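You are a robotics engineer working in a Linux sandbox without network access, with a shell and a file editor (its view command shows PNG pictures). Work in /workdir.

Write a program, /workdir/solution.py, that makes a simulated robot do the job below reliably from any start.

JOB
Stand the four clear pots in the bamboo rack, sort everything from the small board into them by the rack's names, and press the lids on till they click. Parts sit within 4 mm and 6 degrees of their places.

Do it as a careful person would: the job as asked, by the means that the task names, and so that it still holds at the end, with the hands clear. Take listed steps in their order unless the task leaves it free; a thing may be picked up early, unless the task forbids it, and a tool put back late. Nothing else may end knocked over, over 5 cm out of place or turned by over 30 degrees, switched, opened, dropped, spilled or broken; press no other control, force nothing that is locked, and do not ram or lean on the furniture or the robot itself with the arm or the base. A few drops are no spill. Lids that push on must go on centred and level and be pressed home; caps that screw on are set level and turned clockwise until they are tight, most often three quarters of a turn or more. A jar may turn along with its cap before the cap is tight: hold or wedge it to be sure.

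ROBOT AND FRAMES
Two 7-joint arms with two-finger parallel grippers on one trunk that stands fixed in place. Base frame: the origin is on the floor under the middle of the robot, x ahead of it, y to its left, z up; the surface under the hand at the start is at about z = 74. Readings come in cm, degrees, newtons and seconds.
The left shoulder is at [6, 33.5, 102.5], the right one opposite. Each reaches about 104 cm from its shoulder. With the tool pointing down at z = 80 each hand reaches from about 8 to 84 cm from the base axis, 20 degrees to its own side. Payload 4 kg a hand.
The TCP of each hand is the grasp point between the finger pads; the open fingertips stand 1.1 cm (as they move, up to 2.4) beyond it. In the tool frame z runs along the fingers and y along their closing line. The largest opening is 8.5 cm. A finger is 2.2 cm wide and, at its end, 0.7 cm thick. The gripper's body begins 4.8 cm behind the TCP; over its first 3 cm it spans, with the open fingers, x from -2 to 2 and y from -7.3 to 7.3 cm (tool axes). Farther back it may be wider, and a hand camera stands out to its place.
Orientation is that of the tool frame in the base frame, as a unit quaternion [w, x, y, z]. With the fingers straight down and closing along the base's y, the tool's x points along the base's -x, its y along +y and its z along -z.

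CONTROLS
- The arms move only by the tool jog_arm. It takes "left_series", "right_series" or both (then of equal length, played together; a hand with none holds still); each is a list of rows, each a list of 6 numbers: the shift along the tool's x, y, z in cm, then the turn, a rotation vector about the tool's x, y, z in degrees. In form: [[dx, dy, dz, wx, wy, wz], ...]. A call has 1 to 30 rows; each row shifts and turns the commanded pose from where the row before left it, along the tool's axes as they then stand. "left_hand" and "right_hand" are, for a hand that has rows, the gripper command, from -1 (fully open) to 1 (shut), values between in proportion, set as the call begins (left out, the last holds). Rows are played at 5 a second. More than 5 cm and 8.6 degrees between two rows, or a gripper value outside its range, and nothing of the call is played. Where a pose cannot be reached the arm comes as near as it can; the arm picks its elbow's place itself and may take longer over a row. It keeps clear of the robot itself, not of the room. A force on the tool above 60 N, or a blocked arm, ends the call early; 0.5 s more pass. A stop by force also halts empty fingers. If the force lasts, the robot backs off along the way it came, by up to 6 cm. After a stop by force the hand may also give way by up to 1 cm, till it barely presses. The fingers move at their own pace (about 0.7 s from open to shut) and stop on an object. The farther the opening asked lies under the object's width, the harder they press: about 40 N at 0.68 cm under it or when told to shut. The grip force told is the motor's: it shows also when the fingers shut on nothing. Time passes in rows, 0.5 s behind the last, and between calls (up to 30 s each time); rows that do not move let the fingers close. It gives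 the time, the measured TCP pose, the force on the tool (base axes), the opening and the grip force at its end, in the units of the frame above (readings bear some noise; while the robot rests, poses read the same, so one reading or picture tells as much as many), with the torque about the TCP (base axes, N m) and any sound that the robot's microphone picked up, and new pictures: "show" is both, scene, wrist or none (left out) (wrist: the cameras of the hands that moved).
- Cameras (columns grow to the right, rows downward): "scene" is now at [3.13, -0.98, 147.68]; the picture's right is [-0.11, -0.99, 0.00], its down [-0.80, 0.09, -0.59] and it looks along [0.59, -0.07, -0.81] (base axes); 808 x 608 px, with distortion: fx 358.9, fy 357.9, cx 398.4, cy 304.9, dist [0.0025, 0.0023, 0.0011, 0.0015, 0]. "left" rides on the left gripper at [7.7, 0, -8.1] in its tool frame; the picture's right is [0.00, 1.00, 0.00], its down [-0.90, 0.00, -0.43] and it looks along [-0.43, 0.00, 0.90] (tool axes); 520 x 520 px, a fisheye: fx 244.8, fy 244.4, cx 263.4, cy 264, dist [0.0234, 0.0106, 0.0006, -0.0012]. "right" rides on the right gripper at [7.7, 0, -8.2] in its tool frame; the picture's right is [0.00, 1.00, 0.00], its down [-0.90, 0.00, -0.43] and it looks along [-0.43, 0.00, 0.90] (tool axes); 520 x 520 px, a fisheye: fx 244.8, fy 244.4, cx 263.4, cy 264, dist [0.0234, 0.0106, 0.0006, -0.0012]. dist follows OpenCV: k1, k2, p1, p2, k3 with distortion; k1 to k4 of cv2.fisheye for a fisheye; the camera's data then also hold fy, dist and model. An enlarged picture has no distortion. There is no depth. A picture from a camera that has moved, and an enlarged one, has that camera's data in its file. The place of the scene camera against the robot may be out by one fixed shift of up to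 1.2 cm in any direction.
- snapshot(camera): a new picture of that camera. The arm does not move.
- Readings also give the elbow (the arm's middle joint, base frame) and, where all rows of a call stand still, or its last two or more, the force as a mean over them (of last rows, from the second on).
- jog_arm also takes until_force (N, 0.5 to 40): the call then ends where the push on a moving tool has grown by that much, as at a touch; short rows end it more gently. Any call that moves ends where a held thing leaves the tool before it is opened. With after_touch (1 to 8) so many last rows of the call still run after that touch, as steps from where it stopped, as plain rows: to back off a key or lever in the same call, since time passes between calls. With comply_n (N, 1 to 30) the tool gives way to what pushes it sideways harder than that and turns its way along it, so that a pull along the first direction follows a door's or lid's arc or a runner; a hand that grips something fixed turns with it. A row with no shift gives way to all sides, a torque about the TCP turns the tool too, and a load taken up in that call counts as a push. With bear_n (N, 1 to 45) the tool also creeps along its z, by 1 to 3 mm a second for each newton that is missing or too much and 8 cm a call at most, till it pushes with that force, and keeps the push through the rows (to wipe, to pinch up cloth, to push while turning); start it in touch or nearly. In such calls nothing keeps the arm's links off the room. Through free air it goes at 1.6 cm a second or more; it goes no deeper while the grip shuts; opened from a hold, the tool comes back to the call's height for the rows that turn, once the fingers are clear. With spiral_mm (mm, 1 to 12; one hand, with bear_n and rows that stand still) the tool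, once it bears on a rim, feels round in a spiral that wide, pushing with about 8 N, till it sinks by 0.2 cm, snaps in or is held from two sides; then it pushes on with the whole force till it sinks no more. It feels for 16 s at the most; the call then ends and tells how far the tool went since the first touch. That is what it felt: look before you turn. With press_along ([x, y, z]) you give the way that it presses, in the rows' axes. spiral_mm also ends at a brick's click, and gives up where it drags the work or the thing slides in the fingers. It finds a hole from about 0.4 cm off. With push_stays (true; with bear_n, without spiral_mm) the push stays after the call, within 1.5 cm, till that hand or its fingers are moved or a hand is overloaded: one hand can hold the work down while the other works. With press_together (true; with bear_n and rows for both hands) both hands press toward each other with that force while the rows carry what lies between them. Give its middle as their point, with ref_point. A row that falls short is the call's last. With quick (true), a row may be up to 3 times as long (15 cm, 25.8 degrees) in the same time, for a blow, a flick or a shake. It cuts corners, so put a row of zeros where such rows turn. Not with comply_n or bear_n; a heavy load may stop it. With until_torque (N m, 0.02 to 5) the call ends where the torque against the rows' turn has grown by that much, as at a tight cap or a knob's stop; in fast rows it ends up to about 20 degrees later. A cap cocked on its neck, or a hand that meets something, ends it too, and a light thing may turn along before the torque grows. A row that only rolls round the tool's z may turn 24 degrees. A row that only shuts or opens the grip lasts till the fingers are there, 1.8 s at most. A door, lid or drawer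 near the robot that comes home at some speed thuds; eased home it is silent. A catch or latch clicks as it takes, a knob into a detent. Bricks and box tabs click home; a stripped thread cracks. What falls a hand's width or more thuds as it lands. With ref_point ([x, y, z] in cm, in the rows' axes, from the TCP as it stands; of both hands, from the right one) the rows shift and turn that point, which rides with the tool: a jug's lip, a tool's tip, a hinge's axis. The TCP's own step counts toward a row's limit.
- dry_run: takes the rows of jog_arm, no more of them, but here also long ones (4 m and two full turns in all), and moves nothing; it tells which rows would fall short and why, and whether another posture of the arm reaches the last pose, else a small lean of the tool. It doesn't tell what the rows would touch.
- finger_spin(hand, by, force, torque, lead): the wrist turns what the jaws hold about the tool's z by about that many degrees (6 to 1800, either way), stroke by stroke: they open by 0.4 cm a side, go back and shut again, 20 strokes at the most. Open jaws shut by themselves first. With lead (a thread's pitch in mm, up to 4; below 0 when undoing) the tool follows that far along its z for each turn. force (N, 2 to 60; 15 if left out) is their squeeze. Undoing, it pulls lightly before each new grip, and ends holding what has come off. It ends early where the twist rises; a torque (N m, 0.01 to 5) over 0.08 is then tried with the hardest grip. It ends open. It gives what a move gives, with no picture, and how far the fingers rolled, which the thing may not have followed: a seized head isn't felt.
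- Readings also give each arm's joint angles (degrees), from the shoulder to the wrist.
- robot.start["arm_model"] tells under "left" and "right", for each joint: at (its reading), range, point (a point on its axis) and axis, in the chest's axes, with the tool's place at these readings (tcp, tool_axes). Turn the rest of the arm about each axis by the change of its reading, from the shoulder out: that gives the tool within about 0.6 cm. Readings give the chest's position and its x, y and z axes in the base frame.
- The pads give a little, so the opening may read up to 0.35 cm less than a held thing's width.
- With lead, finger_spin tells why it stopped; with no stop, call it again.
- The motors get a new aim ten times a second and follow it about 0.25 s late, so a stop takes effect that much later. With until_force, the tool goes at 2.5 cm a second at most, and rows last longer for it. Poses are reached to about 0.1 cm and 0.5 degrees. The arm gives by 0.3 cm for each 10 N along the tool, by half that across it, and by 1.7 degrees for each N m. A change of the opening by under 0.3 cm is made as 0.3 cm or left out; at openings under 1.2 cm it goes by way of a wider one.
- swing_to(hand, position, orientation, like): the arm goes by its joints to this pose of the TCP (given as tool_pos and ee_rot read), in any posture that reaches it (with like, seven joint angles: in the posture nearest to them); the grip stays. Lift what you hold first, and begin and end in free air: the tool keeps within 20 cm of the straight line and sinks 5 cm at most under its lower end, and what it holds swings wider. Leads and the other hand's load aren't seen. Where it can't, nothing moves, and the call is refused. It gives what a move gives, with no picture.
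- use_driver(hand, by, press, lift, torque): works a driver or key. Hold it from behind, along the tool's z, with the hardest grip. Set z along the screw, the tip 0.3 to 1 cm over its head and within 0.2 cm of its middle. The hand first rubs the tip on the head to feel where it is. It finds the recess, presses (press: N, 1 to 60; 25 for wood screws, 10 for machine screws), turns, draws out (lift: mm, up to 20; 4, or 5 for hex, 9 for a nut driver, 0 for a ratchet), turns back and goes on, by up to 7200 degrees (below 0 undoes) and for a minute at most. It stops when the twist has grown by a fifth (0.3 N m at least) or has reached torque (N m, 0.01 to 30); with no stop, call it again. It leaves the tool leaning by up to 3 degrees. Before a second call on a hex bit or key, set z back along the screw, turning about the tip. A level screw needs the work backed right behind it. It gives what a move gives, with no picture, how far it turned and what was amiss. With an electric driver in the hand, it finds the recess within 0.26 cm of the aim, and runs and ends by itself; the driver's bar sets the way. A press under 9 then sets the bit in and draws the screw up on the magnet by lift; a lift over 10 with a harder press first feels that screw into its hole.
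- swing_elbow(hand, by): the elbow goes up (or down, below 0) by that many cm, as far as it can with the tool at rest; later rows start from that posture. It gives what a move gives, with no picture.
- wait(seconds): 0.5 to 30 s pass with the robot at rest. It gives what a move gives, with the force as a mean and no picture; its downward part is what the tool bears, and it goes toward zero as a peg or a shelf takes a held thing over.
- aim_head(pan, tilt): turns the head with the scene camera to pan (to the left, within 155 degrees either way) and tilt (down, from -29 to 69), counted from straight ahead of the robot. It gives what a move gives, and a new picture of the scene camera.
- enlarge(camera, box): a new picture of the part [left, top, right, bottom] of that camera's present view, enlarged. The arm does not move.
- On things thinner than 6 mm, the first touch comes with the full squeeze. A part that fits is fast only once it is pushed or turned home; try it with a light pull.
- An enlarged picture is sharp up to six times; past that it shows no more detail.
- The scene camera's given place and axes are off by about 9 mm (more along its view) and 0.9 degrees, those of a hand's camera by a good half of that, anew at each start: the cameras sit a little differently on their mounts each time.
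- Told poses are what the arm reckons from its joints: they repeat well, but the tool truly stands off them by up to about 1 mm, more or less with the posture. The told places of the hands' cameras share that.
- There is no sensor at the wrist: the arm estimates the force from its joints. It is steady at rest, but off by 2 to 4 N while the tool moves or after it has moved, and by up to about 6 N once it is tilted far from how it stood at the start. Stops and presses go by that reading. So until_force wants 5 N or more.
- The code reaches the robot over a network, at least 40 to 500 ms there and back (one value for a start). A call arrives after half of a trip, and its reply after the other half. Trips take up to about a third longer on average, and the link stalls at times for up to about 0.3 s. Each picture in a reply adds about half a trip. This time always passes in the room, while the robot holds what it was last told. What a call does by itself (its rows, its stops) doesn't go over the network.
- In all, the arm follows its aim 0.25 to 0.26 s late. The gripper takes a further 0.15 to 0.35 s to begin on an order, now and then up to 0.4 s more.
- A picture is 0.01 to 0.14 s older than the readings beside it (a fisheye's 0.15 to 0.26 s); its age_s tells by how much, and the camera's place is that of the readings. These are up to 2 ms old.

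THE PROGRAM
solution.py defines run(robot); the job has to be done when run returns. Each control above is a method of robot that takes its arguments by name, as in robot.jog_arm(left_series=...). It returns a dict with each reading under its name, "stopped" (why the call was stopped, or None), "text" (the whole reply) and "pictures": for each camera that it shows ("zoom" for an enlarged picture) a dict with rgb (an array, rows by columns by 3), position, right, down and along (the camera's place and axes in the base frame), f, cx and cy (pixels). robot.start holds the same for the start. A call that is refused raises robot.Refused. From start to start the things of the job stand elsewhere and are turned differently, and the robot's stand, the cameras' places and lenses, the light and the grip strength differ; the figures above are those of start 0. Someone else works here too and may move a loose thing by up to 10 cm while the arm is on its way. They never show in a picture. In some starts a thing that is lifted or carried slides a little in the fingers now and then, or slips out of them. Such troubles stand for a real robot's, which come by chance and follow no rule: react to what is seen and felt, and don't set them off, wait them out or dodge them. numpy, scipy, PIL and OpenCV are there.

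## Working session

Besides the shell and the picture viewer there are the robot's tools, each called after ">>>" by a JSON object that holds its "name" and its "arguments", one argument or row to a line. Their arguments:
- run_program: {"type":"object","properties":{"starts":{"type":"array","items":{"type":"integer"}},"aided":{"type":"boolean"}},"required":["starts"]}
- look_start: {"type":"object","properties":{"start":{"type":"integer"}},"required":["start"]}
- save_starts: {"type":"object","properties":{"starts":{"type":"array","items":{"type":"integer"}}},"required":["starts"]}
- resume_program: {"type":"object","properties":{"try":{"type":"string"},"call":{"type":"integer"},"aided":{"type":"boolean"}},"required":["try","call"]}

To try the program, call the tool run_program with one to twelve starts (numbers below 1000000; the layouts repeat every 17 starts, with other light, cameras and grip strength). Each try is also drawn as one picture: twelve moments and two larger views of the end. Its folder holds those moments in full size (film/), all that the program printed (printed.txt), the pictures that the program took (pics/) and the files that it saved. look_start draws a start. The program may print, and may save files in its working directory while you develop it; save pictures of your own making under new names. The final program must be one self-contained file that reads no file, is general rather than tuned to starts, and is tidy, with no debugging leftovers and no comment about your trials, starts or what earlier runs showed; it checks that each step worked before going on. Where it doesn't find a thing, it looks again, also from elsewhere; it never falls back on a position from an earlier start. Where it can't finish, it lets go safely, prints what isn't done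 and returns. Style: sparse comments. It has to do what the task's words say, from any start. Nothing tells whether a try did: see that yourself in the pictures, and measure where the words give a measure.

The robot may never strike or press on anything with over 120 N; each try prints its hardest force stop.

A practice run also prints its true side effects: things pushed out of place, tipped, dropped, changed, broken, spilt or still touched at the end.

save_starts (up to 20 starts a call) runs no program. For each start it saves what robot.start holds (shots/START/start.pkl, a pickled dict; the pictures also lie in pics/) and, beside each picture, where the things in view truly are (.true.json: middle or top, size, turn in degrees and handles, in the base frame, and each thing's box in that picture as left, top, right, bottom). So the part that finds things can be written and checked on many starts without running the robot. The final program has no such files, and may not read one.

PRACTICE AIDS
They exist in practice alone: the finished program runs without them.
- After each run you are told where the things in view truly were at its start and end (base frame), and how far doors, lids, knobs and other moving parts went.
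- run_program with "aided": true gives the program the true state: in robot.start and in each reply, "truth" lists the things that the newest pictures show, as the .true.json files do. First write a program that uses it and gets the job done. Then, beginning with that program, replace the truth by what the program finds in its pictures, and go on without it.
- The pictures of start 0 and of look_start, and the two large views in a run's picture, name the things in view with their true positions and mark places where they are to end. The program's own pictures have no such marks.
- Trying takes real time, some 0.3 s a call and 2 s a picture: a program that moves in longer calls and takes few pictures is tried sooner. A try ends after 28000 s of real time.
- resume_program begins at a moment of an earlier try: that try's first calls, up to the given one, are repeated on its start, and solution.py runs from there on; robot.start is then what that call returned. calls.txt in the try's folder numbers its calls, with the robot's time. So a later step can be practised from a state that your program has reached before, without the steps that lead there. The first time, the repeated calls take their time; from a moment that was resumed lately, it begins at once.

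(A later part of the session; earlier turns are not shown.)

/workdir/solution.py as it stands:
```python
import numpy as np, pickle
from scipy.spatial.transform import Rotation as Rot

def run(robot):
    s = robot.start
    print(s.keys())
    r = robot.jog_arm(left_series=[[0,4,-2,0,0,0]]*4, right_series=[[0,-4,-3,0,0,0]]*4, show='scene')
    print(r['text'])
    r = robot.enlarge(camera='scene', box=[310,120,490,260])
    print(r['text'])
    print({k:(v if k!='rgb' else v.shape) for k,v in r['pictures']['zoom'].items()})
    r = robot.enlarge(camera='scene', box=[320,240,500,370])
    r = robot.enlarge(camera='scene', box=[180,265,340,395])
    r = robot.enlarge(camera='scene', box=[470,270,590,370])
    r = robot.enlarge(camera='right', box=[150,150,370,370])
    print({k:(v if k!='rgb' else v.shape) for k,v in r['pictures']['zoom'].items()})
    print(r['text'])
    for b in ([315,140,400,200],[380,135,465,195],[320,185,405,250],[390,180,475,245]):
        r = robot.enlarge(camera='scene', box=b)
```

```bash
cd /workdir; ls runs/002_start0 runs/002_start0/pics; cat runs/002_start0/calls.txt
```

```text
runs/002_start0:
calls.txt
film
film.png
pics
printed.txt
solution.py

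runs/002_start0/pics:
000_left.json
000_left.png
000_right.json
000_right.png
000_scene.json
000_scene.png
001_scene.json
001_scene.png
002_zoom.json
002_zoom.png
003_zoom.json
003_zoom.png
004_zoom.json
004_zoom.png
005_zoom.json
005_zoom.png
006_zoom.json
006_zoom.png
007_zoom.json
007_zoom.png
008_zoom.json
008_zoom.png
009_zoom.json
009_zoom.png
010_zoom.json
010_zoom.png
1 1.5 s jog_arm
2 1.6 s enlarge
3 1.7 s enlarge
4 1.8 s enlarge
5 1.9 s enlarge
6 2.0 s enlarge
7 2.1 s enlarge
8 2.2 s enlarge
9 2.3 s enlarge
10 2.4 s enlarge
```

View /workdir/runs/002_start0/film.png

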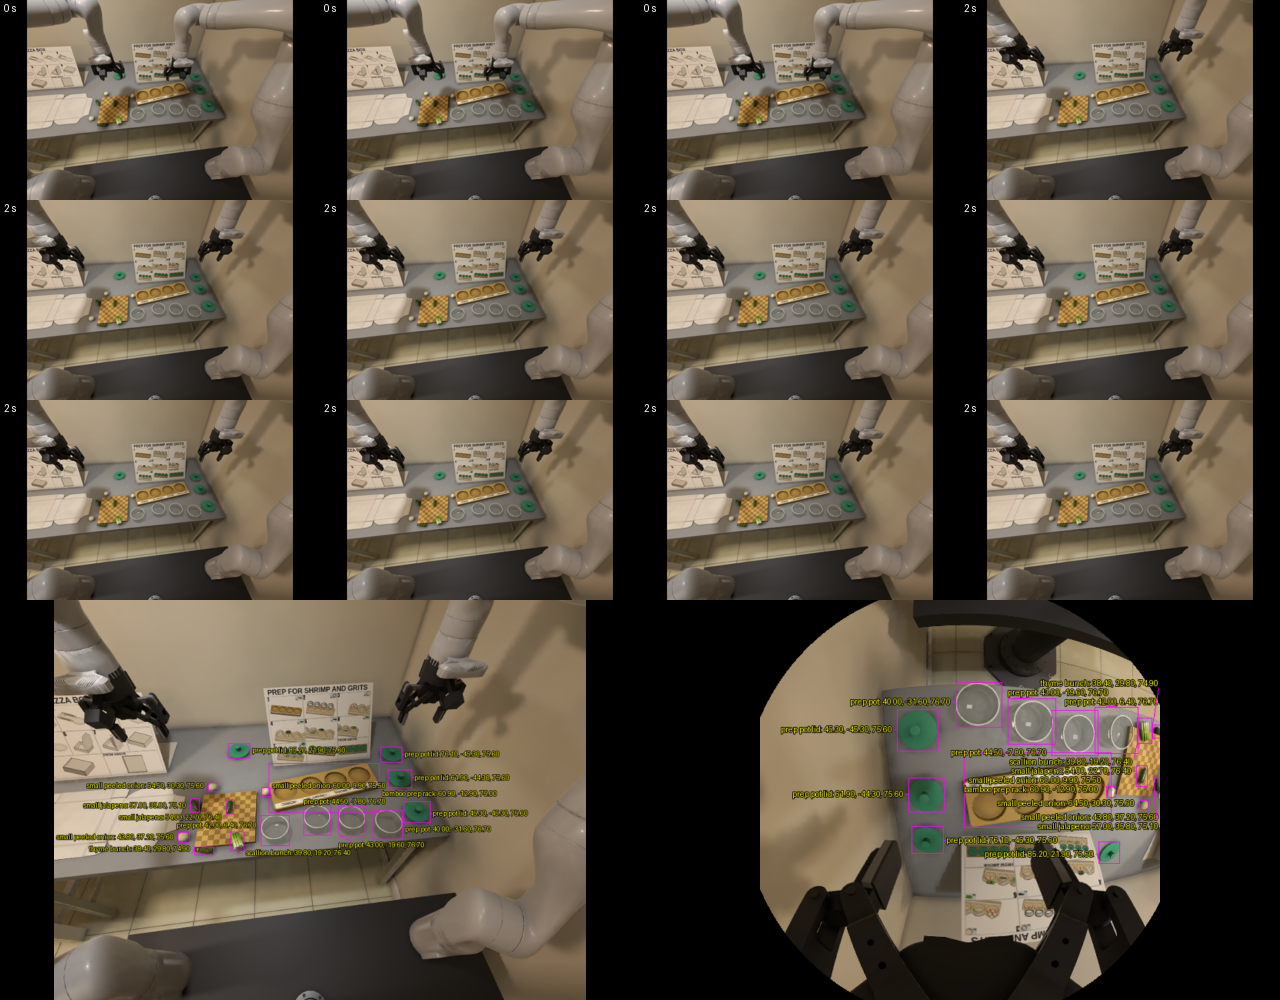

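View /workdir/runs/002_start0/pics/002_zoom.png

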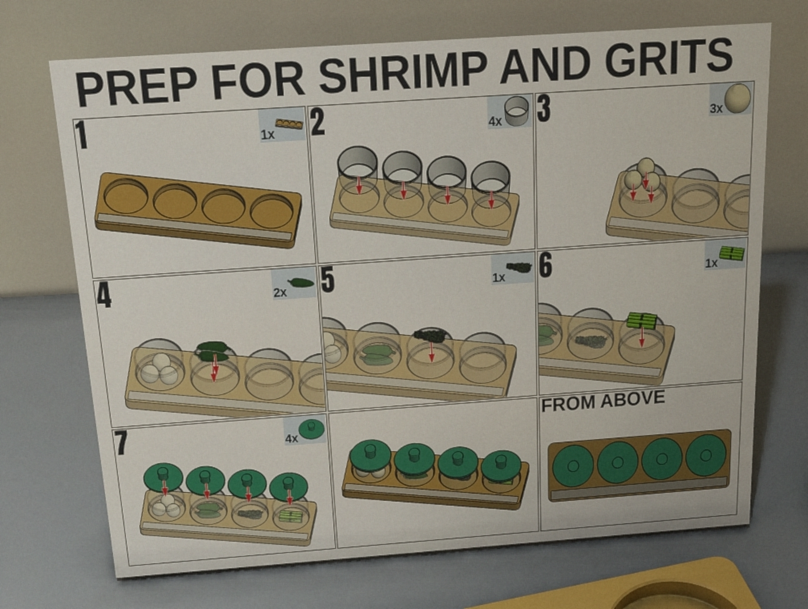

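View /workdir/runs/002_start0/pics/003_zoom.png

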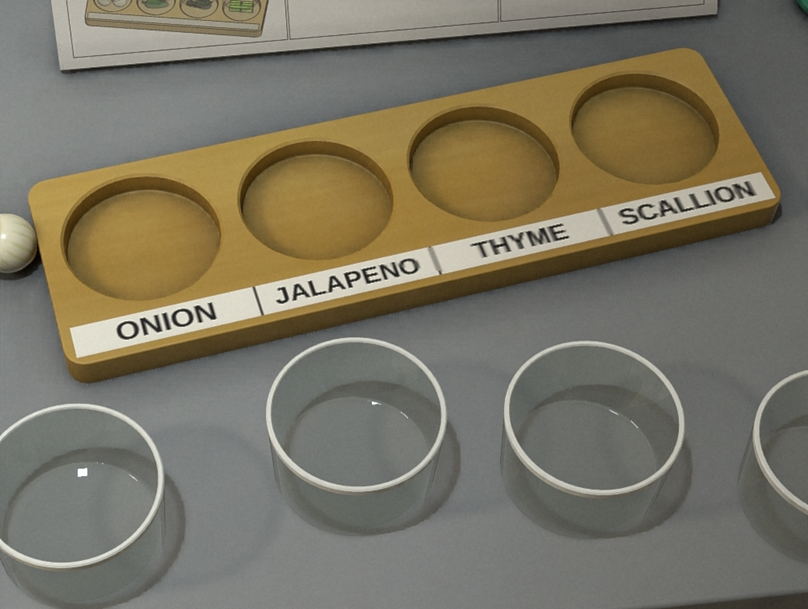

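View /workdir/runs/002_start0/pics/004_zoom.png

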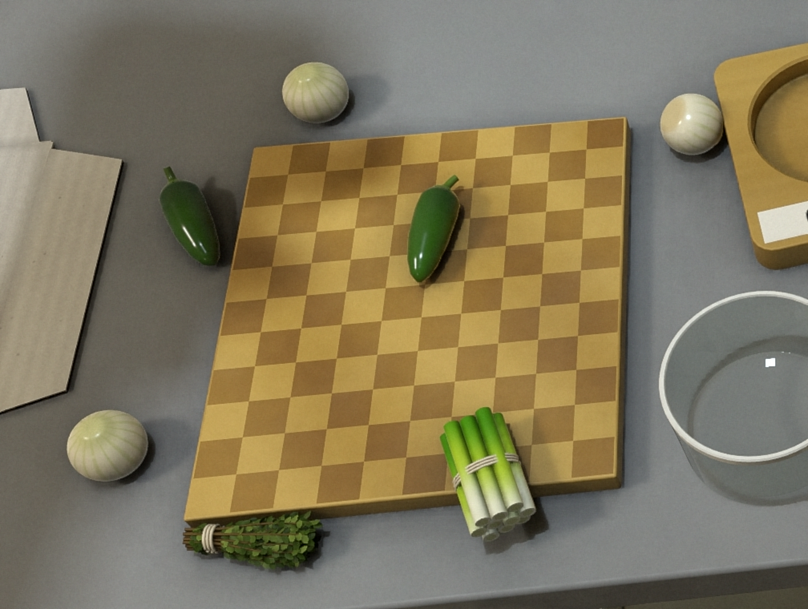

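View /workdir/runs/002_start0/pics/005_zoom.png

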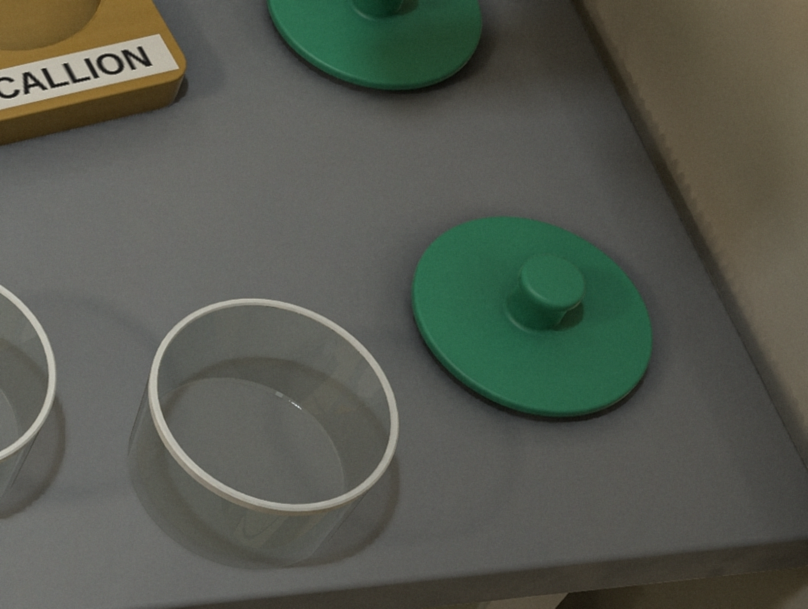

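```bash
cd /workdir; python3 -c "
import cv2, numpy as np
ims=[cv2.imread(f'runs/002_start0/pics/{i:03d}_zoom.png') for i in (7,8,9,10)]
print([i.shape for i in ims])
h=max(i.shape[0] for i in ims); w=max(i.shape[1] for i in ims)
ims=[cv2.copyMakeBorder(i,0,h-i.shape[0],0,w-i.shape[1],cv2.BORDER_CONSTANT) for i in ims]
cv2.imwrite('dev/m0.png',np.vstack([np.hstack(ims[:2]),np.hstack(ims[2:])]))
import pickle
for s in range(17):
    d=pickle.load(open(f'shots/{s}/start.pkl','rb'))
    p=d['pictures']
    print(s,d['left_tool_pos'],d['left_ee_rot'],d['right_tool_pos'],d['right_ee_rot'],d['head pan, tilt'],p['scene']['position'],p['scene']['f'],p['left']['f'],p['right']['f'],d['chest position'],d['left_joint angles'],d['right_joint angles'])
"
```

```text
[(609, 808, 3), (609, 808, 3), (609, 808, 3), (609, 808, 3)]
0 [51.67, 16.78, 103.07] [0.0, 0.0, 1.0, 0.0] [51.19, -18.32, 99.33] [0.001, 0.001, 1.0, 0.0] [-6.4, 53.9] [  3.13  -0.98 147.68] 358.9 244.8 244.8 [0.01, -0.01, 102.47] [-3.8, 29.9, -39.2, 76.2, 18.7, 80.2, 145.2] [-9.7, 32.1, -45.7, 83.0, 23.3, 74.6, 142.2]
1 [41.74, 19.32, 108.58] [0.0, 0.0, 1.0, 0.0] [44.0, -13.2, 108.3] [0.0, 0.0, 1.0, 0.0] [1.2, 50.2] [  3.67   0.19 148.26] 325.9 244.8 244.8 [0.0, 0.01, 102.47] [-9.3, 13.0, -38.2, 87.3, 8.1, 82.5, 150.7] [4.9, 19.0, -32.4, 79.8, 10.1, 84.1, 143.1]
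2 [53.62, 8.93, 100.95] [0.0, 0.0, 1.0, 0.0] [45.39, -29.94, 107.38] [0.001, 0.001, 1.0, 0.001] [-14.2, 46.6] [  3.8   -2.39 148.85] 351.8 244.8 244.8 [0.0, 0.01, 102.47] [10.3, 35.8, -31.3, 68.1, 17.9, 80.7, 140.4] [-45.4, 33.0, -84.3, 86.6, 32.8, 89.7, 142.0]
3 [49.41, 22.51, 105.56] [0.001, 0.002, 1.0, 0.001] [42.27, -18.04, 108.08] [0.001, 0.0, 1.0, 0.001] [1.6, 47.9] [  3.95   0.26 148.65] 326.9 244.8 244.8 [0.0, -0.01, 102.47] [-20.2, 27.8, -54.6, 80.2, 22.7, 83.3, 146.4] [-19.8, 19.6, -58.9, 86.1, 16.8, 83.6, 140.6]
4 [45.26, 7.84, 106.08] [-0.001, 0.001, 1.0, 0.0] [48.5, -24.55, 107.57] [0.001, 0.0, 1.0, 0.0] [-11.5, 57.9] [  2.45  -1.63 147.08] 368.4 244.8 244.8 [0.01, -0.0, 102.47] [20.6, 23.0, -18.5, 76.1, 7.2, 82.1, 141.4] [-29.2, 30.5, -68.6, 79.5, 28.2, 88.4, 142.9]
5 [50.77, 19.32, 99.59] [0.0, 0.0, 1.0, 0.0] [48.98, -23.64, 103.75] [0.001, 0.0, 1.0, 0.0] [-1.2, 54.6] [  3.08  -0.18 147.57] 342.3 244.8 244.8 [-0.0, -0.01, 102.49] [-7.7, 29.2, -39.1, 84.2, 18.7, 73.2, 146.8] [-22.3, 27.4, -54.1, 84.2, 22.3, 79.6, 147.3]
6 [44.33, 12.41, 107.9] [0.002, 0.002, 1.0, 0.001] [47.9, -25.69, 104.38] [0.001, 0.001, 1.0, 0.0] [-2.2, 51.5] [  3.49  -0.36 148.05] 392.9 244.8 244.8 [-0.01, -0.01, 102.47] [7.4, 19.6, -30.3, 79.4, 10.0, 83.5, 142.9] [-34.4, 35.5, -77.2, 85.7, 34.6, 86.1, 137.3]
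7 [51.39, 17.65, 98.82] [0.0, 0.0, 1.0, 0.0] [51.56, -17.07, 101.25] [-0.001, 0.0, 1.0, 0.0] [-4.5, 48.1] [  3.89  -0.74 148.6 ] 397.3 244.8 244.8 [-0.0, 0.0, 102.48] [-7.6, 32.3, -43.3, 82.8, 22.4, 73.8, 142.4] [-6.1, 31.3, -42.6, 79.0, 21.1, 77.8, 143.2]
8 [52.66, 13.38, 102.53] [0.001, 0.001, 1.0, 0.0] [46.91, -27.47, 103.53] [0.0, 0.0, 1.0, 0.0] [-5.4, 53.6] [  3.18  -0.83 147.72] 341.7 244.8 244.8 [-0.01, -0.0, 102.48] [1.2, 33.0, -38.8, 72.3, 20.2, 81.3, 141.7] [-31.5, 24.7, -57.7, 89.4, 21.2, 77.7, 151.6]
9 [51.22, 18.24, 100.36] [0.0, 0.0, 1.0, 0.0] [53.81, -32.18, 100.24] [0.0, 0.0, 1.0, 0.0] [-4.2, 46.9] [  4.04  -0.72 148.81] 370.2 244.8 244.8 [0.0, 0.01, 102.47] [-16.5, 37.9, -62.5, 81.3, 33.5, 80.8, 133.7] [-30.0, 34.7, -53.7, 81.0, 28.0, 78.1, 155.6]
10 [51.05, 18.62, 104.79] [0.001, 0.001, 1.0, -0.001] [50.39, -20.3, 99.63] [0.001, 0.0, 1.0, 0.0] [-0.9, 49.3] [  3.78  -0.15 148.41] 407.9 244.8 244.8 [0.0, 0.01, 102.48] [-11.2, 30.4, -49.3, 76.1, 22.7, 83.5, 143.5] [-15.1, 31.6, -50.4, 85.3, 24.8, 74.7, 142.3]
11 [50.2, 20.78, 103.51] [0.0, 0.0, 1.0, 0.0] [51.92, -33.44, 99.04] [0.001, 0.0, 1.0, 0.0] [-4.2, 55.0] [  3.01  -0.64 147.52] 339.2 244.8 244.8 [0.01, -0.01, 102.47] [-13.6, 28.0, -46.5, 80.9, 20.2, 79.7, 146.9] [36.2, 31.1, 59.0, 89.1, -27.3, 75.3, -153.8]
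12 [48.48, 24.43, 107.2] [-0.001, 0.001, 1.0, 0.0] [43.49, -14.88, 105.1] [0.0, 0.0, 1.0, 0.0] [-5.1, 51.0] [  3.53  -0.82 148.13] 326.4 244.8 244.8 [-0.0, -0.0, 102.49] [-3.5, 18.4, -21.0, 80.8, 6.6, 82.0, 162.7] [-3.1, 19.5, -40.2, 86.8, 12.8, 78.3, 141.9]
13 [43.55, 14.6, 104.79] [0.0, 0.001, 1.0, 0.0] [41.79, -19.26, 108.21] [0.001, 0.0, 1.0, 0.0] [-3.7, 57.3] [  2.68  -0.54 147.17] 374.0 244.8 244.8 [-0.01, -0.01, 102.49] [-4.2, 20.5, -42.7, 86.8, 14.0, 78.2, 140.5] [-15.6, 14.9, -47.4, 87.7, 11.0, 82.1, 147.6]
14 [50.74, 19.52, 105.31] [0.001, 0.0, 1.0, 0.0] [43.17, -15.82, 105.9] [0.0, 0.0, 1.0, 0.0] [-1.1, 50.5] [  3.63  -0.19 148.21] 304.7 244.8 244.8 [-0.01, 0.02, 102.49] [-9.1, 27.4, -42.4, 76.7, 18.3, 82.7, 147.7] [-6.7, 18.9, -43.6, 86.8, 13.2, 79.5, 142.3]
15 [43.84, 13.77, 108.01] [0.0, 0.002, 1.0, 0.001] [54.48, -30.94, 99.8] [-0.001, 0.0, 1.0, 0.001] [-5.2, 46.1] [  4.13  -0.89 148.95] 364.2 244.8 244.8 [-0.02, -0.01, 102.48] [9.1, 17.4, -24.9, 81.1, 7.4, 83.1, 146.3] [-28.1, 36.1, -54.0, 80.0, 29.0, 78.4, 153.7]
16 [51.25, 18.09, 100.86] [0.001, 0.0, 1.0, 0.0] [48.65, -24.35, 103.57] [0.001, 0.0, 1.0, 0.0] [-5.8, 59.7] [  2.31  -0.8  146.83] 408.1 244.8 244.8 [-0.01, 0.0, 102.47] [-7.9, 30.7, -43.2, 80.9, 21.1, 76.5, 143.9] [-27.2, 29.9, -62.3, 85.2, 26.7, 80.8, 143.8]
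```

View /workdir/dev/m0.png

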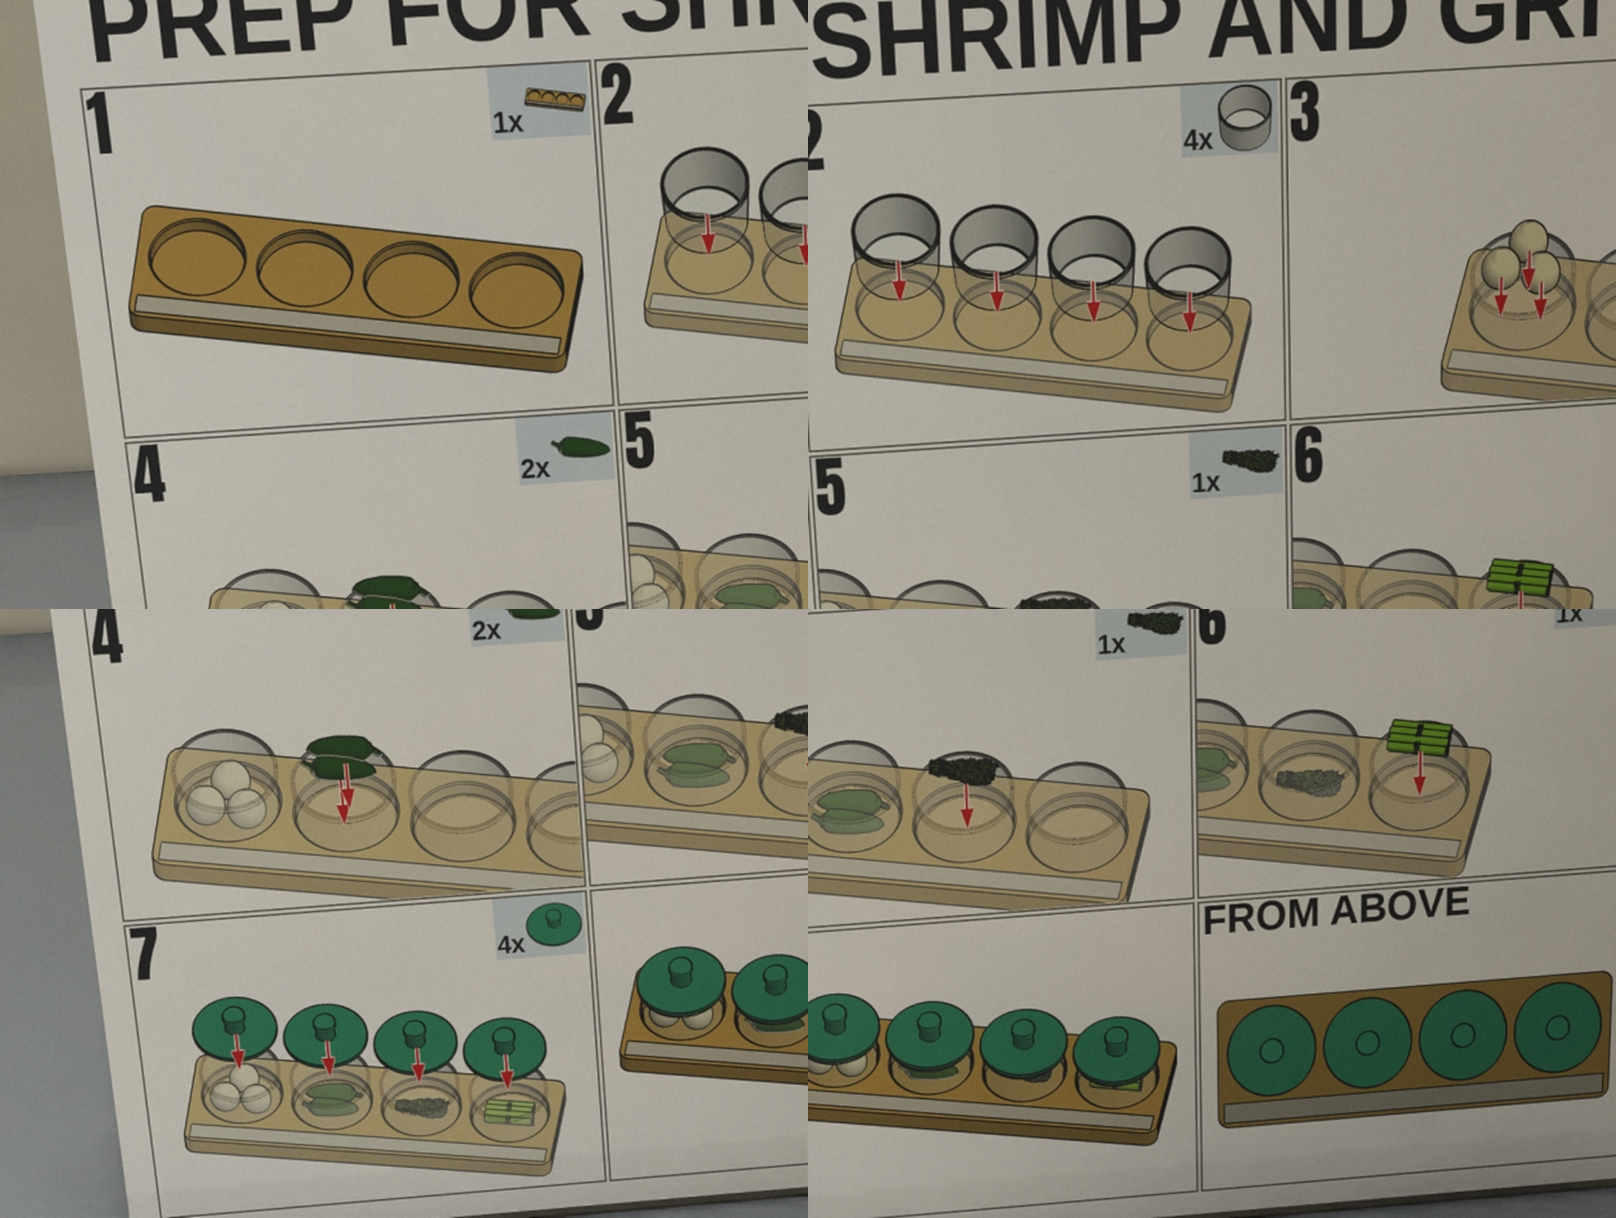

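>>> {"name": "look_start", "arguments": {
  "start": 11
}}

```text
t: 0.0
left_tool_pos: [50.2, 20.78, 103.51]
left_ee_rot: [0.0, 0.0, 1.0, 0.0]
left_wrist_force: [0.0, 0.0, 0.0]
left_wrist_torque: [0.0, 0.0, 0.0]
left_width: 8.53
left_gripper_force: 0.1
left_joint angles: [-13.6, 28.0, -46.5, 80.9, 20.2, 79.7, 146.9]
left_elbow: [24.61, 38.2, 139.9]
right_tool_pos: [51.92, -33.44, 99.04]
right_ee_rot: [0.001, 0.0, 1.0, 0.0]
right_wrist_force: [0.0, 0.0, 0.0]
right_wrist_torque: [0.0, 0.0, 0.0]
right_width: 8.53
right_gripper_force: 0.1
right_joint angles: [36.2, 31.1, 59.0, 89.1, -27.3, 75.3, -153.8]
right_elbow: [24.4, -20.61, 138.2]
chest position: [0.01, -0.01, 102.47]
chest axes: [[1.0, -0.0002, 0.0], [0.0002, 1.0, 0.0], [0.0, 0.0, 1.0]]
head pan, tilt: [-4.2, 55.0]
pictures: runs/003_start11/pics/000_scene.png, runs/003_start11/pics/000_right.png, runs/003_start11/pics/000_left.png
```

View /workdir/runs/003_start11/pics/000_scene.png

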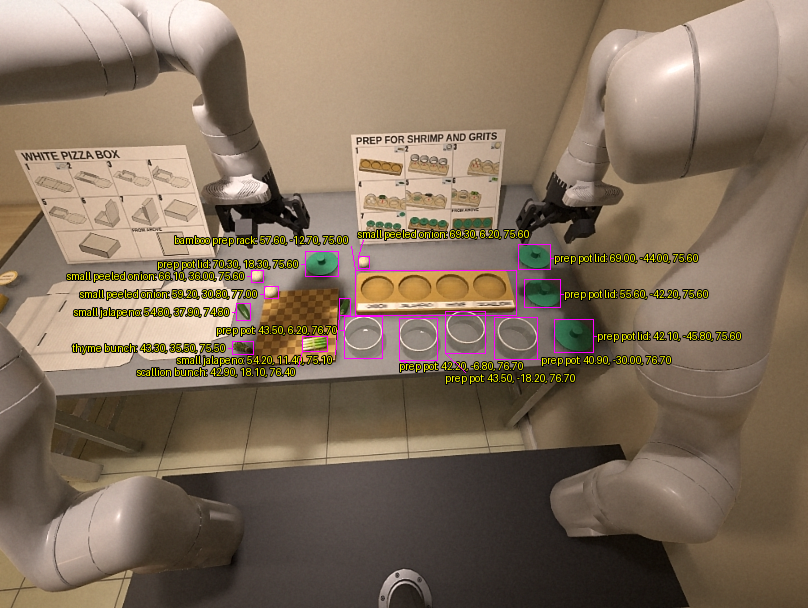

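```bash
cd /workdir; cat > dev/base.py <<'EOF'
import numpy as np, cv2, pickle
from scipy.spatial.transform import Rotation as Rot
np.set_printoptions(precision=2, suppress=True, linewidth=160)
DOWN = np.diag([-1.0, 1.0, -1.0])
def rz(a): return Rot.from_euler('z', a, degrees=True).as_matrix()
def ry(a): return Rot.from_euler('y', a, degrees=True).as_matrix()
def rx(a): return Rot.from_euler('x', a, degrees=True).as_matrix()
def down(yaw=0, lean=0): return rz(yaw) @ ry(-lean) @ DOWN
def quat(R):
    q = Rot.from_matrix(R).as_quat(); return [float(q[3]), float(q[0]), float(q[1]), float(q[2])]
def cmd(w): return float(np.clip(1 - 2 * w / 8.5, -1, 1))
class B:
    def __init__(s, robot):
        s.robot = robot; s.r = robot.start; s.log = []
    def pose(s, h):
        q = s.r[h + '_ee_rot']
        return np.array(s.r[h + '_tool_pos'], float), Rot.from_quat([q[1], q[2], q[3], q[0]]).as_matrix()
    def call(s, name, **k):
        r = getattr(s.robot, name)(**k)
        if 'left_tool_pos' in r: s.r = r
        s.log.append((name, k, {a: ({c: {x: y for x, y in p.items() if x != 'rgb'} for c, p in b.items()} if a == 'pictures' else b) for a, b in r.items()}))
        return r
    def save(s): pickle.dump(s.log, open('log.pkl', 'wb'))
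    def rows(s, h, p, R=None, step=4.0, turn=8.0, start=None):
        p0, R0 = start or s.pose(h)
        R = R0 if R is None else R
        p = np.asarray(p, float)
        w = Rot.from_matrix(R0.T @ R).as_rotvec()
        n = int(max(1, np.ceil(np.linalg.norm(p - p0) / step), np.ceil(np.degrees(np.linalg.norm(w)) / turn)))
        out = []
        for i in range(n):
            Ri = R0 @ Rot.from_rotvec(w * i / n).as_matrix()
            out.append([float(v) for v in list(Ri.T @ (p - p0) / n) + list(np.degrees(w) / n)])
        return out
    def go(s, h, p, R=None, w=None, step=4.0, turn=8.0, hold=0, **k):
        rows = s.rows(h, p, R, step, turn) + [[0] * 6] * hold
        if w is not None: k[h + '_hand'] = cmd(w)
        show = k.pop('show', None)
        while rows:
            kk = dict(k)
            if len(rows) <= 30 and show: kk['show'] = show
            r = s.call('jog_arm', **{h + '_series': rows[:30]}, **kk)
            rows = rows[30:]
            if r['stopped']: break
        return r
    def grip(s, h, w, n=5, **k):
        return s.call('jog_arm', **{h + '_series': [[0] * 6] * n, h + '_hand': cmd(w)}, **k)
    def say(s, h, tag=''):
        r = s.r
        extra = [l for l in r['text'].split('\n') if not any(l.startswith(x) for x in ('t:', 'left_', 'right_', 'chest', 'head pan', 'left joints', 'right joints'))]
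        p, R = s.pose(h)
        print(f"[{len(s.log)}] {tag} t={r['t']} p={p} zaxis={R[:,2]} F={r[h+'_wrist_force']} T={r[h+'_wrist_torque']} w={r[h+'_width']} gf={r[h+'_gripper_force']} j={r[h+'_joint angles']} stopped={r['stopped']} {extra}")
    def project(s, pic, P):
        P = np.atleast_2d(P) - pic['position']
        x, y, z = P @ pic['right'], P @ pic['down'], P @ pic['along']
        if pic.get('model') == 'fisheye':
            r = np.hypot(x, y); th = np.arctan2(r, z); k = pic['dist']
            d = th * (1 + k[0] * th**2 + k[1] * th**4 + k[2] * th**6 + k[3] * th**8) / np.maximum(r, 1e-9)
            return np.c_[pic['cx'] + pic['f'] * x * d, pic['cy'] + pic['fy'] * y * d]
        return np.c_[pic['cx'] + pic['f'] * x / z, pic['cy'] + pic['f'] * y / z]
    def zoom(s, cam, P, half):
        pic = s.call('snapshot', camera=cam)['pictures'][cam]
        u, v = s.project(pic, P)[0]
        return s.call('enlarge', camera=cam, box=[int(u - half), int(v - half * (0.75 if cam == 'scene' else 1)), int(u + half), int(v + half * (0.75 if cam == 'scene' else 1))])
EOF
cat > dev/e1.py <<'EOF'
def run(robot):
    b = B(robot)
    print(b.r['truth'] if not isinstance(b.r['truth'], dict) else b.r['truth'].keys())
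    b.go('right', [45, -35, 110]); b.say('right')
    r = b.call('aim_head', pan=0, tilt=30)
    pic = r['pictures']['scene']
    P = pic['position'] + 50 * pic['along']
    # tool x towards the head camera
    x = -pic['along']; z = pic['down']; y = np.cross(z, x)
    R = np.c_[x, y, z]
    b.go('left', P, R); b.say('left')
    pic = b.call('snapshot', camera='scene')['pictures']['scene']
    u, v = b.project(pic, P - 3 * z)[0]
    box = [int(u - 80), int(v - 60), int(u + 80), int(v + 60)]
    for w in (8.5, 6, 4.2, 3.2, 2, 0):
        b.grip('left', w); b.say('left', f'w{w}')
        b.call('enlarge', camera='scene', box=box)
    b.call('snapshot', camera='left')
    b.go('left', P, R @ rz(-90), w=4); b.say('left')
    u, v = b.project(pic, P - 7 * z)[0]
    box = [int(u - 120), int(v - 90), int(u + 120), int(v + 90)]
    b.call('enlarge', camera='scene', box=box)
    r = b.call('dry_run', left_series=b.rows('left', [90, 30, 76], down(), step=100, turn=100))
    print(r['text']); print(r.keys())
    r = b.call('dry_run', left_series=b.rows('left', [90, 30, 76], down(0, 30), step=100, turn=100))
    print(r['text']); print({k: v for k, v in r.items()})
    b.save()
EOF
cat dev/base.py dev/e1.py > solution.py
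```

```text
(no output)
```

>>> {"name": "run_program", "arguments": {
  "starts": [0],
  "aided": true
}}

```text
start 0: the program ran to its end; ended at 19 s after 21 calls; force stops 0; side effects: none; picture: runs/004_start0/film.png
truly, at the start (base frame, cm): bamboo prep rack middle [60.9, -12.9, 75.0], turned -80.0 degrees; prep pot middle [42.0, 6.4, 76.7], turned -80.0 degrees; prep pot middle [44.5, -7.8, 76.7], turned -178.0 degrees; prep pot middle [43.0, -19.6, 76.7], turned 93.0 degrees; prep pot middle [40.0, -31.6, 76.7], turned 3.0 degrees; small peeled onion middle [64.5, 30.3, 75.6], turned 104.0 degrees; small peeled onion middle [43.8, 37.2, 75.6], turned 28.0 degrees; small peeled onion middle [60.0, 9.9, 75.5], turned 70.0 degrees; small jalapeno middle [57.0, 35.8, 75.1], turned -157.0 degrees; small jalapeno middle [54.0, 22.7, 76.4], turned 123.0 degrees; thyme bunch middle [38.4, 29.8, 74.9], turned -142.0 degrees; scallion bunch middle [39.8, 19.2, 76.4], turned -26.0 degrees; prep pot lid middle [45.3, -45.3, 75.6], turned -107.0 degrees; prep pot lid middle [61.9, -44.3, 75.6], turned 74.0 degrees; prep pot lid middle [76.1, -45.3, 75.6], turned 167.0 degrees; prep pot lid middle [85.2, 21.9, 75.6], turned -103.0 degrees
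truly, at the end (base frame, cm): bamboo prep rack middle [60.9, -12.9, 75.0], turned -80.0 degrees; prep pot middle [42.0, 6.4, 76.7], turned -80.0 degrees; prep pot middle [44.5, -7.8, 76.7], turned -178.0 degrees; prep pot middle [43.0, -19.6, 76.7], turned 93.0 degrees; prep pot middle [40.0, -31.6, 76.7], turned 3.0 degrees; small peeled onion middle [64.5, 30.3, 75.6], turned 104.0 degrees; small peeled onion middle [43.8, 37.2, 75.6], turned 28.0 degrees; small peeled onion middle [60.0, 9.9, 75.5], turned 70.0 degrees; small jalapeno middle [57.0, 35.8, 75.1], turned -157.0 degrees; small jalapeno middle [54.0, 22.7, 76.4], turned 123.0 degrees; thyme bunch middle [38.4, 29.8, 74.9], turned -142.0 degrees; scallion bunch middle [39.8, 19.2, 76.4], turned -26.0 degrees; prep pot lid middle [45.3, -45.3, 75.6], turned -107.0 degrees; prep pot lid middle [61.9, -44.3, 75.6], turned 74.0 degrees; prep pot lid middle [76.1, -45.3, 75.6], turned 167.0 degrees; prep pot lid middle [85.2, 21.9, 75.6], turned -103.0 degrees
oint 4 at its end (1 is at the shoulder); short by 25.8 cm and 5.0 degrees; no clear posture reaches the last pose from here)
dict_keys(['stopped', 'text', 'left hand would fall short', 'truth', 'pictures'])
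every row is in reach
{'stopped': None, 'text': 'every row is in reach', 'every row is in reach': '', 'truth': [{'name': 'bamboo prep rack', 'centre': [60.9, -12.9, 75.0], 'size': [42.0, 13.2, 2.0], 'yaw': -80.0, 'tilt': 0, 'foot_top_z': [74.0, 76.0]}, {'name': 'prep pot', 'centre': [42.0, 6.4, 76.7], 'size': [9.1, 9.1, 5.4], 'yaw': -80.0, 'tilt': 0, 'foot_top_z': [74.0, 79.4]}, {'name': 'prep pot', 'centre': [44.5, -7.8, 76.7], 'size': [9.1, 9.1, 5.4], 'yaw': -178.0, 'tilt': 0, 'foot_top_z': [74.0, 79.4]}, {'name': 'prep pot', 'centre': [43.0, -19.6, 76.7], 'size': [9.1, 9.1, 5.4], 'yaw': 93.0, 'tilt': 0, 'foot_top_z': [74.0, 79.4]}, {'name': 'prep pot', 'centre': [40.0, -31.6, 76.7], 'size': [9.1, 9.1, 5.4], 'yaw': 3.0, 'tilt': 0, 'foot_top_z': [74.0, 79.4]}, {'name': 'small peeled onion', 'centre': [64.5, 30.3, 75.6], 'size': [3.3, 3.1, 3.2], 'yaw': 104.0, 'tilt': 0, 'foot_top_z': [74.0, 77.1]}, {'name': 'small peeled onion', 'centre': [43.8, 37.2, 75.6], 'size': [3.3, 3.1, 3.2], 'yaw': 28.0, 'tilt': 0, 'foot_top_z': [74.0, 77.1]}, {'name': 'small peeled onion', 'centre': [60.0, 9.9, 75.5], 'size': [3.3, 3.1, 3.2], 'yaw': 70.0, 'tilt': 139, 'foot_top_z': [73.0, 78.0]}, {'name': 'small jalapeno', 'centre': [57.0, 35.8, 75.1], 'size': [4.7, 4.6, 2.0], 'yaw': -157.0, 'tilt': 89, 'foot_top_z': [71.9, 78.4]}, {'name': 'small jalapeno', 'centre': [54.0, 22.7, 76.4], 'size': [4.7, 4.6, 2.0], 'yaw': 123.0, 'tilt': 0, 'foot_top_z': [75.4, 77.4]}, {'name': 'thyme bunch', 'centre': [38.4, 29.8, 74.9], 'size': [5.4, 5.4, 1.8], 'yaw': -142.0, 'tilt': 0, 'foot_top_z': [74.0, 75.8]}, {'name': 'scallion bunch', 'centre': [39.8, 19.2, 76.4], 'size': [6.0, 6.0, 2.1], 'yaw': -26.0, 'tilt': 0, 'foot_top_z': [75.4, 77.5]}, {'name': 'prep pot lid', 'centre': [45.3, -45.3, 75.6], 'size': [9.4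, 9.4, 3.3], 'yaw': -107.0, 'tilt': 0, 'foot_top_z': [74.0, 77.3]}, {'name': 'prep pot lid', 'centre': [61.9, -44.3, 75.6], 'size': [9.4, 9.4, 3.3], 'yaw': 74.0, 'tilt': 0, 'foot_top_z': [74.0, 77.3]}, {'name': 'prep pot lid', 'centre': [76.1, -45.3, 75.6], 'size': [9.4, 9.4, 3.3], 'yaw': 167.0, 'tilt': 0, 'foot_top_z': [74.0, 77.3]}, {'name': 'prep pot lid', 'centre': [85.2, 21.9, 75.6], 'size': [9.4, 9.4, 3.3], 'yaw': -103.0, 'tilt': 0, 'foot_top_z': [74.0, 77.3]}], 'pictures': {}}
```

```bash
cd /workdir; cut -c1-330 runs/004_start0/printed.txt | head -20; ls runs/004_start0 runs/004_start0/pics | tr '\n' ' '; cat > dev/mont.py <<'EOF'
import sys, cv2, numpy as np
def mont(files, out, cols=3, w=540):
    ims=[]
    for f in files:
        im=cv2.imread(f) if isinstance(f,str) else f
        im=cv2.resize(im,(w,int(im.shape[0]*w/im.shape[1])),interpolation=cv2.INTER_AREA)
        if isinstance(f,str): cv2.putText(im,f.split('/')[-1][:-4],(5,18),0,0.55,(0,255,255),1)
        ims.append(im)
    h=max(i.shape[0] for i in ims)
    ims=[cv2.copyMakeBorder(i,0,h-i.shape[0],0,0,cv2.BORDER_CONSTANT) for i in ims]
    while len(ims)%cols: ims.append(ims[0]*0)
    cv2.imwrite(out,np.vstack([np.hstack(ims[i:i+cols]) for i in range(0,len(ims),cols)]))
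if __name__=='__main__':
    mont(sys.argv[4:],sys.argv[1],int(sys.argv[2]),int(sys.argv[3]))
EOF
python3 dev/mont.py dev/m0.png 3 540 runs/004_start0/pics/*zoom.png runs/004_start0/pics/00[1-3]_scene.png
```

```text
[{'name': 'bamboo prep rack', 'centre': [60.9, -12.9, 75.0], 'size': [42.0, 13.2, 2.0], 'yaw': -80.0, 'tilt': 0, 'foot_top_z': [74.0, 76.0]}, {'name': 'prep pot', 'centre': [42.0, 6.4, 76.7], 'size': [9.1, 9.1, 5.4], 'yaw': -80.0, 'tilt': 0, 'foot_top_z': [74.0, 79.4]}, {'name': 'prep pot', 'centre': [44.5, -7.8, 76.7], 'size': 
[1]  t=1.8 p=[ 44.99 -34.98 110.04] zaxis=[ 0.  0. -1.] F=[0.1, 1.4, -0.2] T=[-0.11, 0.2, -0.17] w=8.51 gf=0.1 j=[-40.4, 16.1, -50.1, 83.6, 12.2, 85.7, 170.5] stopped=None []
[3]  t=4.7 p=[ 50.44   9.46 113.49] zaxis=[-0.22 -0.   -0.97] F=[0.5, 1.4, 0.1] T=[0.02, 0.12, -0.02] w=8.51 gf=0.0 j=[15.2, 40.8, -30.4, 35.7, 12.3, 117.1, 144.0] stopped=None ['left hand out of reach, approached as far as the arm can: row 4 (row 4: joint 6 at its end (1 is at the shoulder); short by 1.8 cm and 2.0 degrees)']
[5] w8.5 t=6.4 p=[ 50.45   9.48 113.48] zaxis=[-0.22 -0.   -0.97] F=[0.8, 1.4, -0.3] T=[0.01, 0.21, -0.02] w=8.51 gf=0.0 j=[15.1, 40.9, -30.5, 35.7, 12.3, 117.1, 144.0] stopped=None []
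[7] w6 t=8.4 p=[ 50.45   9.48 113.49] zaxis=[-0.22 -0.   -0.97] F=[0.8, 1.4, -0.4] T=[0.02, 0.2, -0.03] w=6.05 gf=0.0 j=[15.1, 40.9, -30.5, 35.7, 12.3, 117.1, 144.0] stopped=None []
[9] w4.2 t=10.5 p=[ 50.45   9.48 113.49] zaxis=[-0.22 -0.   -0.97] F=[0.8, 1.4, -0.4] T=[0.02, 0.2, -0.03] w=4.23 gf=0.1 j=[15.1, 40.9, -30.5, 35.7, 12.3, 117.1, 144.0] stopped=None []
[11] w3.2 t=12.6 p=[ 50.45   9.48 113.49] zaxis=[-0.22 -0.   -0.97] F=[0.8, 1.5, -0.4] T=[0.02, 0.21, -0.03] w=3.25 gf=0.0 j=[15.1, 40.9, -30.5, 35.7, 12.3, 117.1, 144.0] stopped=None []
[13] w2 t=14.6 p=[ 50.45   9.48 113.49] zaxis=[-0.22 -0.   -0.97] F=[0.8, 1.4, -0.4] T=[0.03, 0.22, -0.03] w=2.04 gf=0.1 j=[15.1, 40.9, -30.5, 35.7, 12.3, 117.1, 144.0] stopped=None []
[15] w0 t=16.7 p=[ 50.45   9.48 113.49] zaxis=[-0.22 -0.   -0.97] F=[0.9, 1.5, -0.4] T=[0.01, 0.22, -0.02] w=0.0 gf=29.6 j=[15.1, 40.9, -30.5, 35.7, 12.3, 117.1, 144.0] stopped=None []
[18]  t=18.3 p=[ 50.36   9.16 114.15] zaxis=[-0.21 -0.01 -0.98] F=[-0.5, 0.5, 1.1] T=[0.07, -0.15, 0.22] w=4.0 gf=0.1 j=[17.6, 39.9, -23.3, 34.8, 7.9, 117.4, 142.1] stopped=None ['left hand out of reach, approached as far as the arm can: row 1 (row 1: joint 6 at its end (1 is at the shoulder); short by 0.7 cm and 4.0 degrees)']
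left hand would fall short: row 1 (row 1: joint 4 at its end (1 is at the shoulder); short by 25.8 cm and 5.0 degrees; no clear posture reaches the last pose from here)
dict_keys(['stopped', 'text', 'left hand would fall short', 'truth', 'pictures'])
every row is in reach
{'stopped': None, 'text': 'every row is in reach', 'every row is in reach': '', 'truth': [{'name': 'bamboo prep rack', 'centre': [60.9, -12.9, 75.0], 'size': [42.0, 13.2, 2.0], 'yaw': -80.0, 'tilt': 0, 'foot_top_z': [74.0, 76.0]}, {'name': 'prep pot', 'centre': [42.0, 6.4, 76.7], 'size': [9.1, 9.1, 5.4], 'yaw': -80.0, 'tilt': 0,
runs/004_start0: calls.txt film film.png log.pkl pics printed.txt solution.py  runs/004_start0/pics: 000_left.json 000_left.png 000_right.json 000_right.png 000_scene.json 000_scene.png 002_scene.json 002_scene.png 004_scene.json 004_scene.png 006_zoom.json 006_zoom.png 008_zoom.json 008_zoom.png 011_zoom.json 011_zoom.png 013_zoom.json 013_zoom.png 015_zoom.json 015_zoom.png 018_zoom.json 018_zoom.png 019_left.json 019_left.png 021_zoom.json 021_zoom.png 
```

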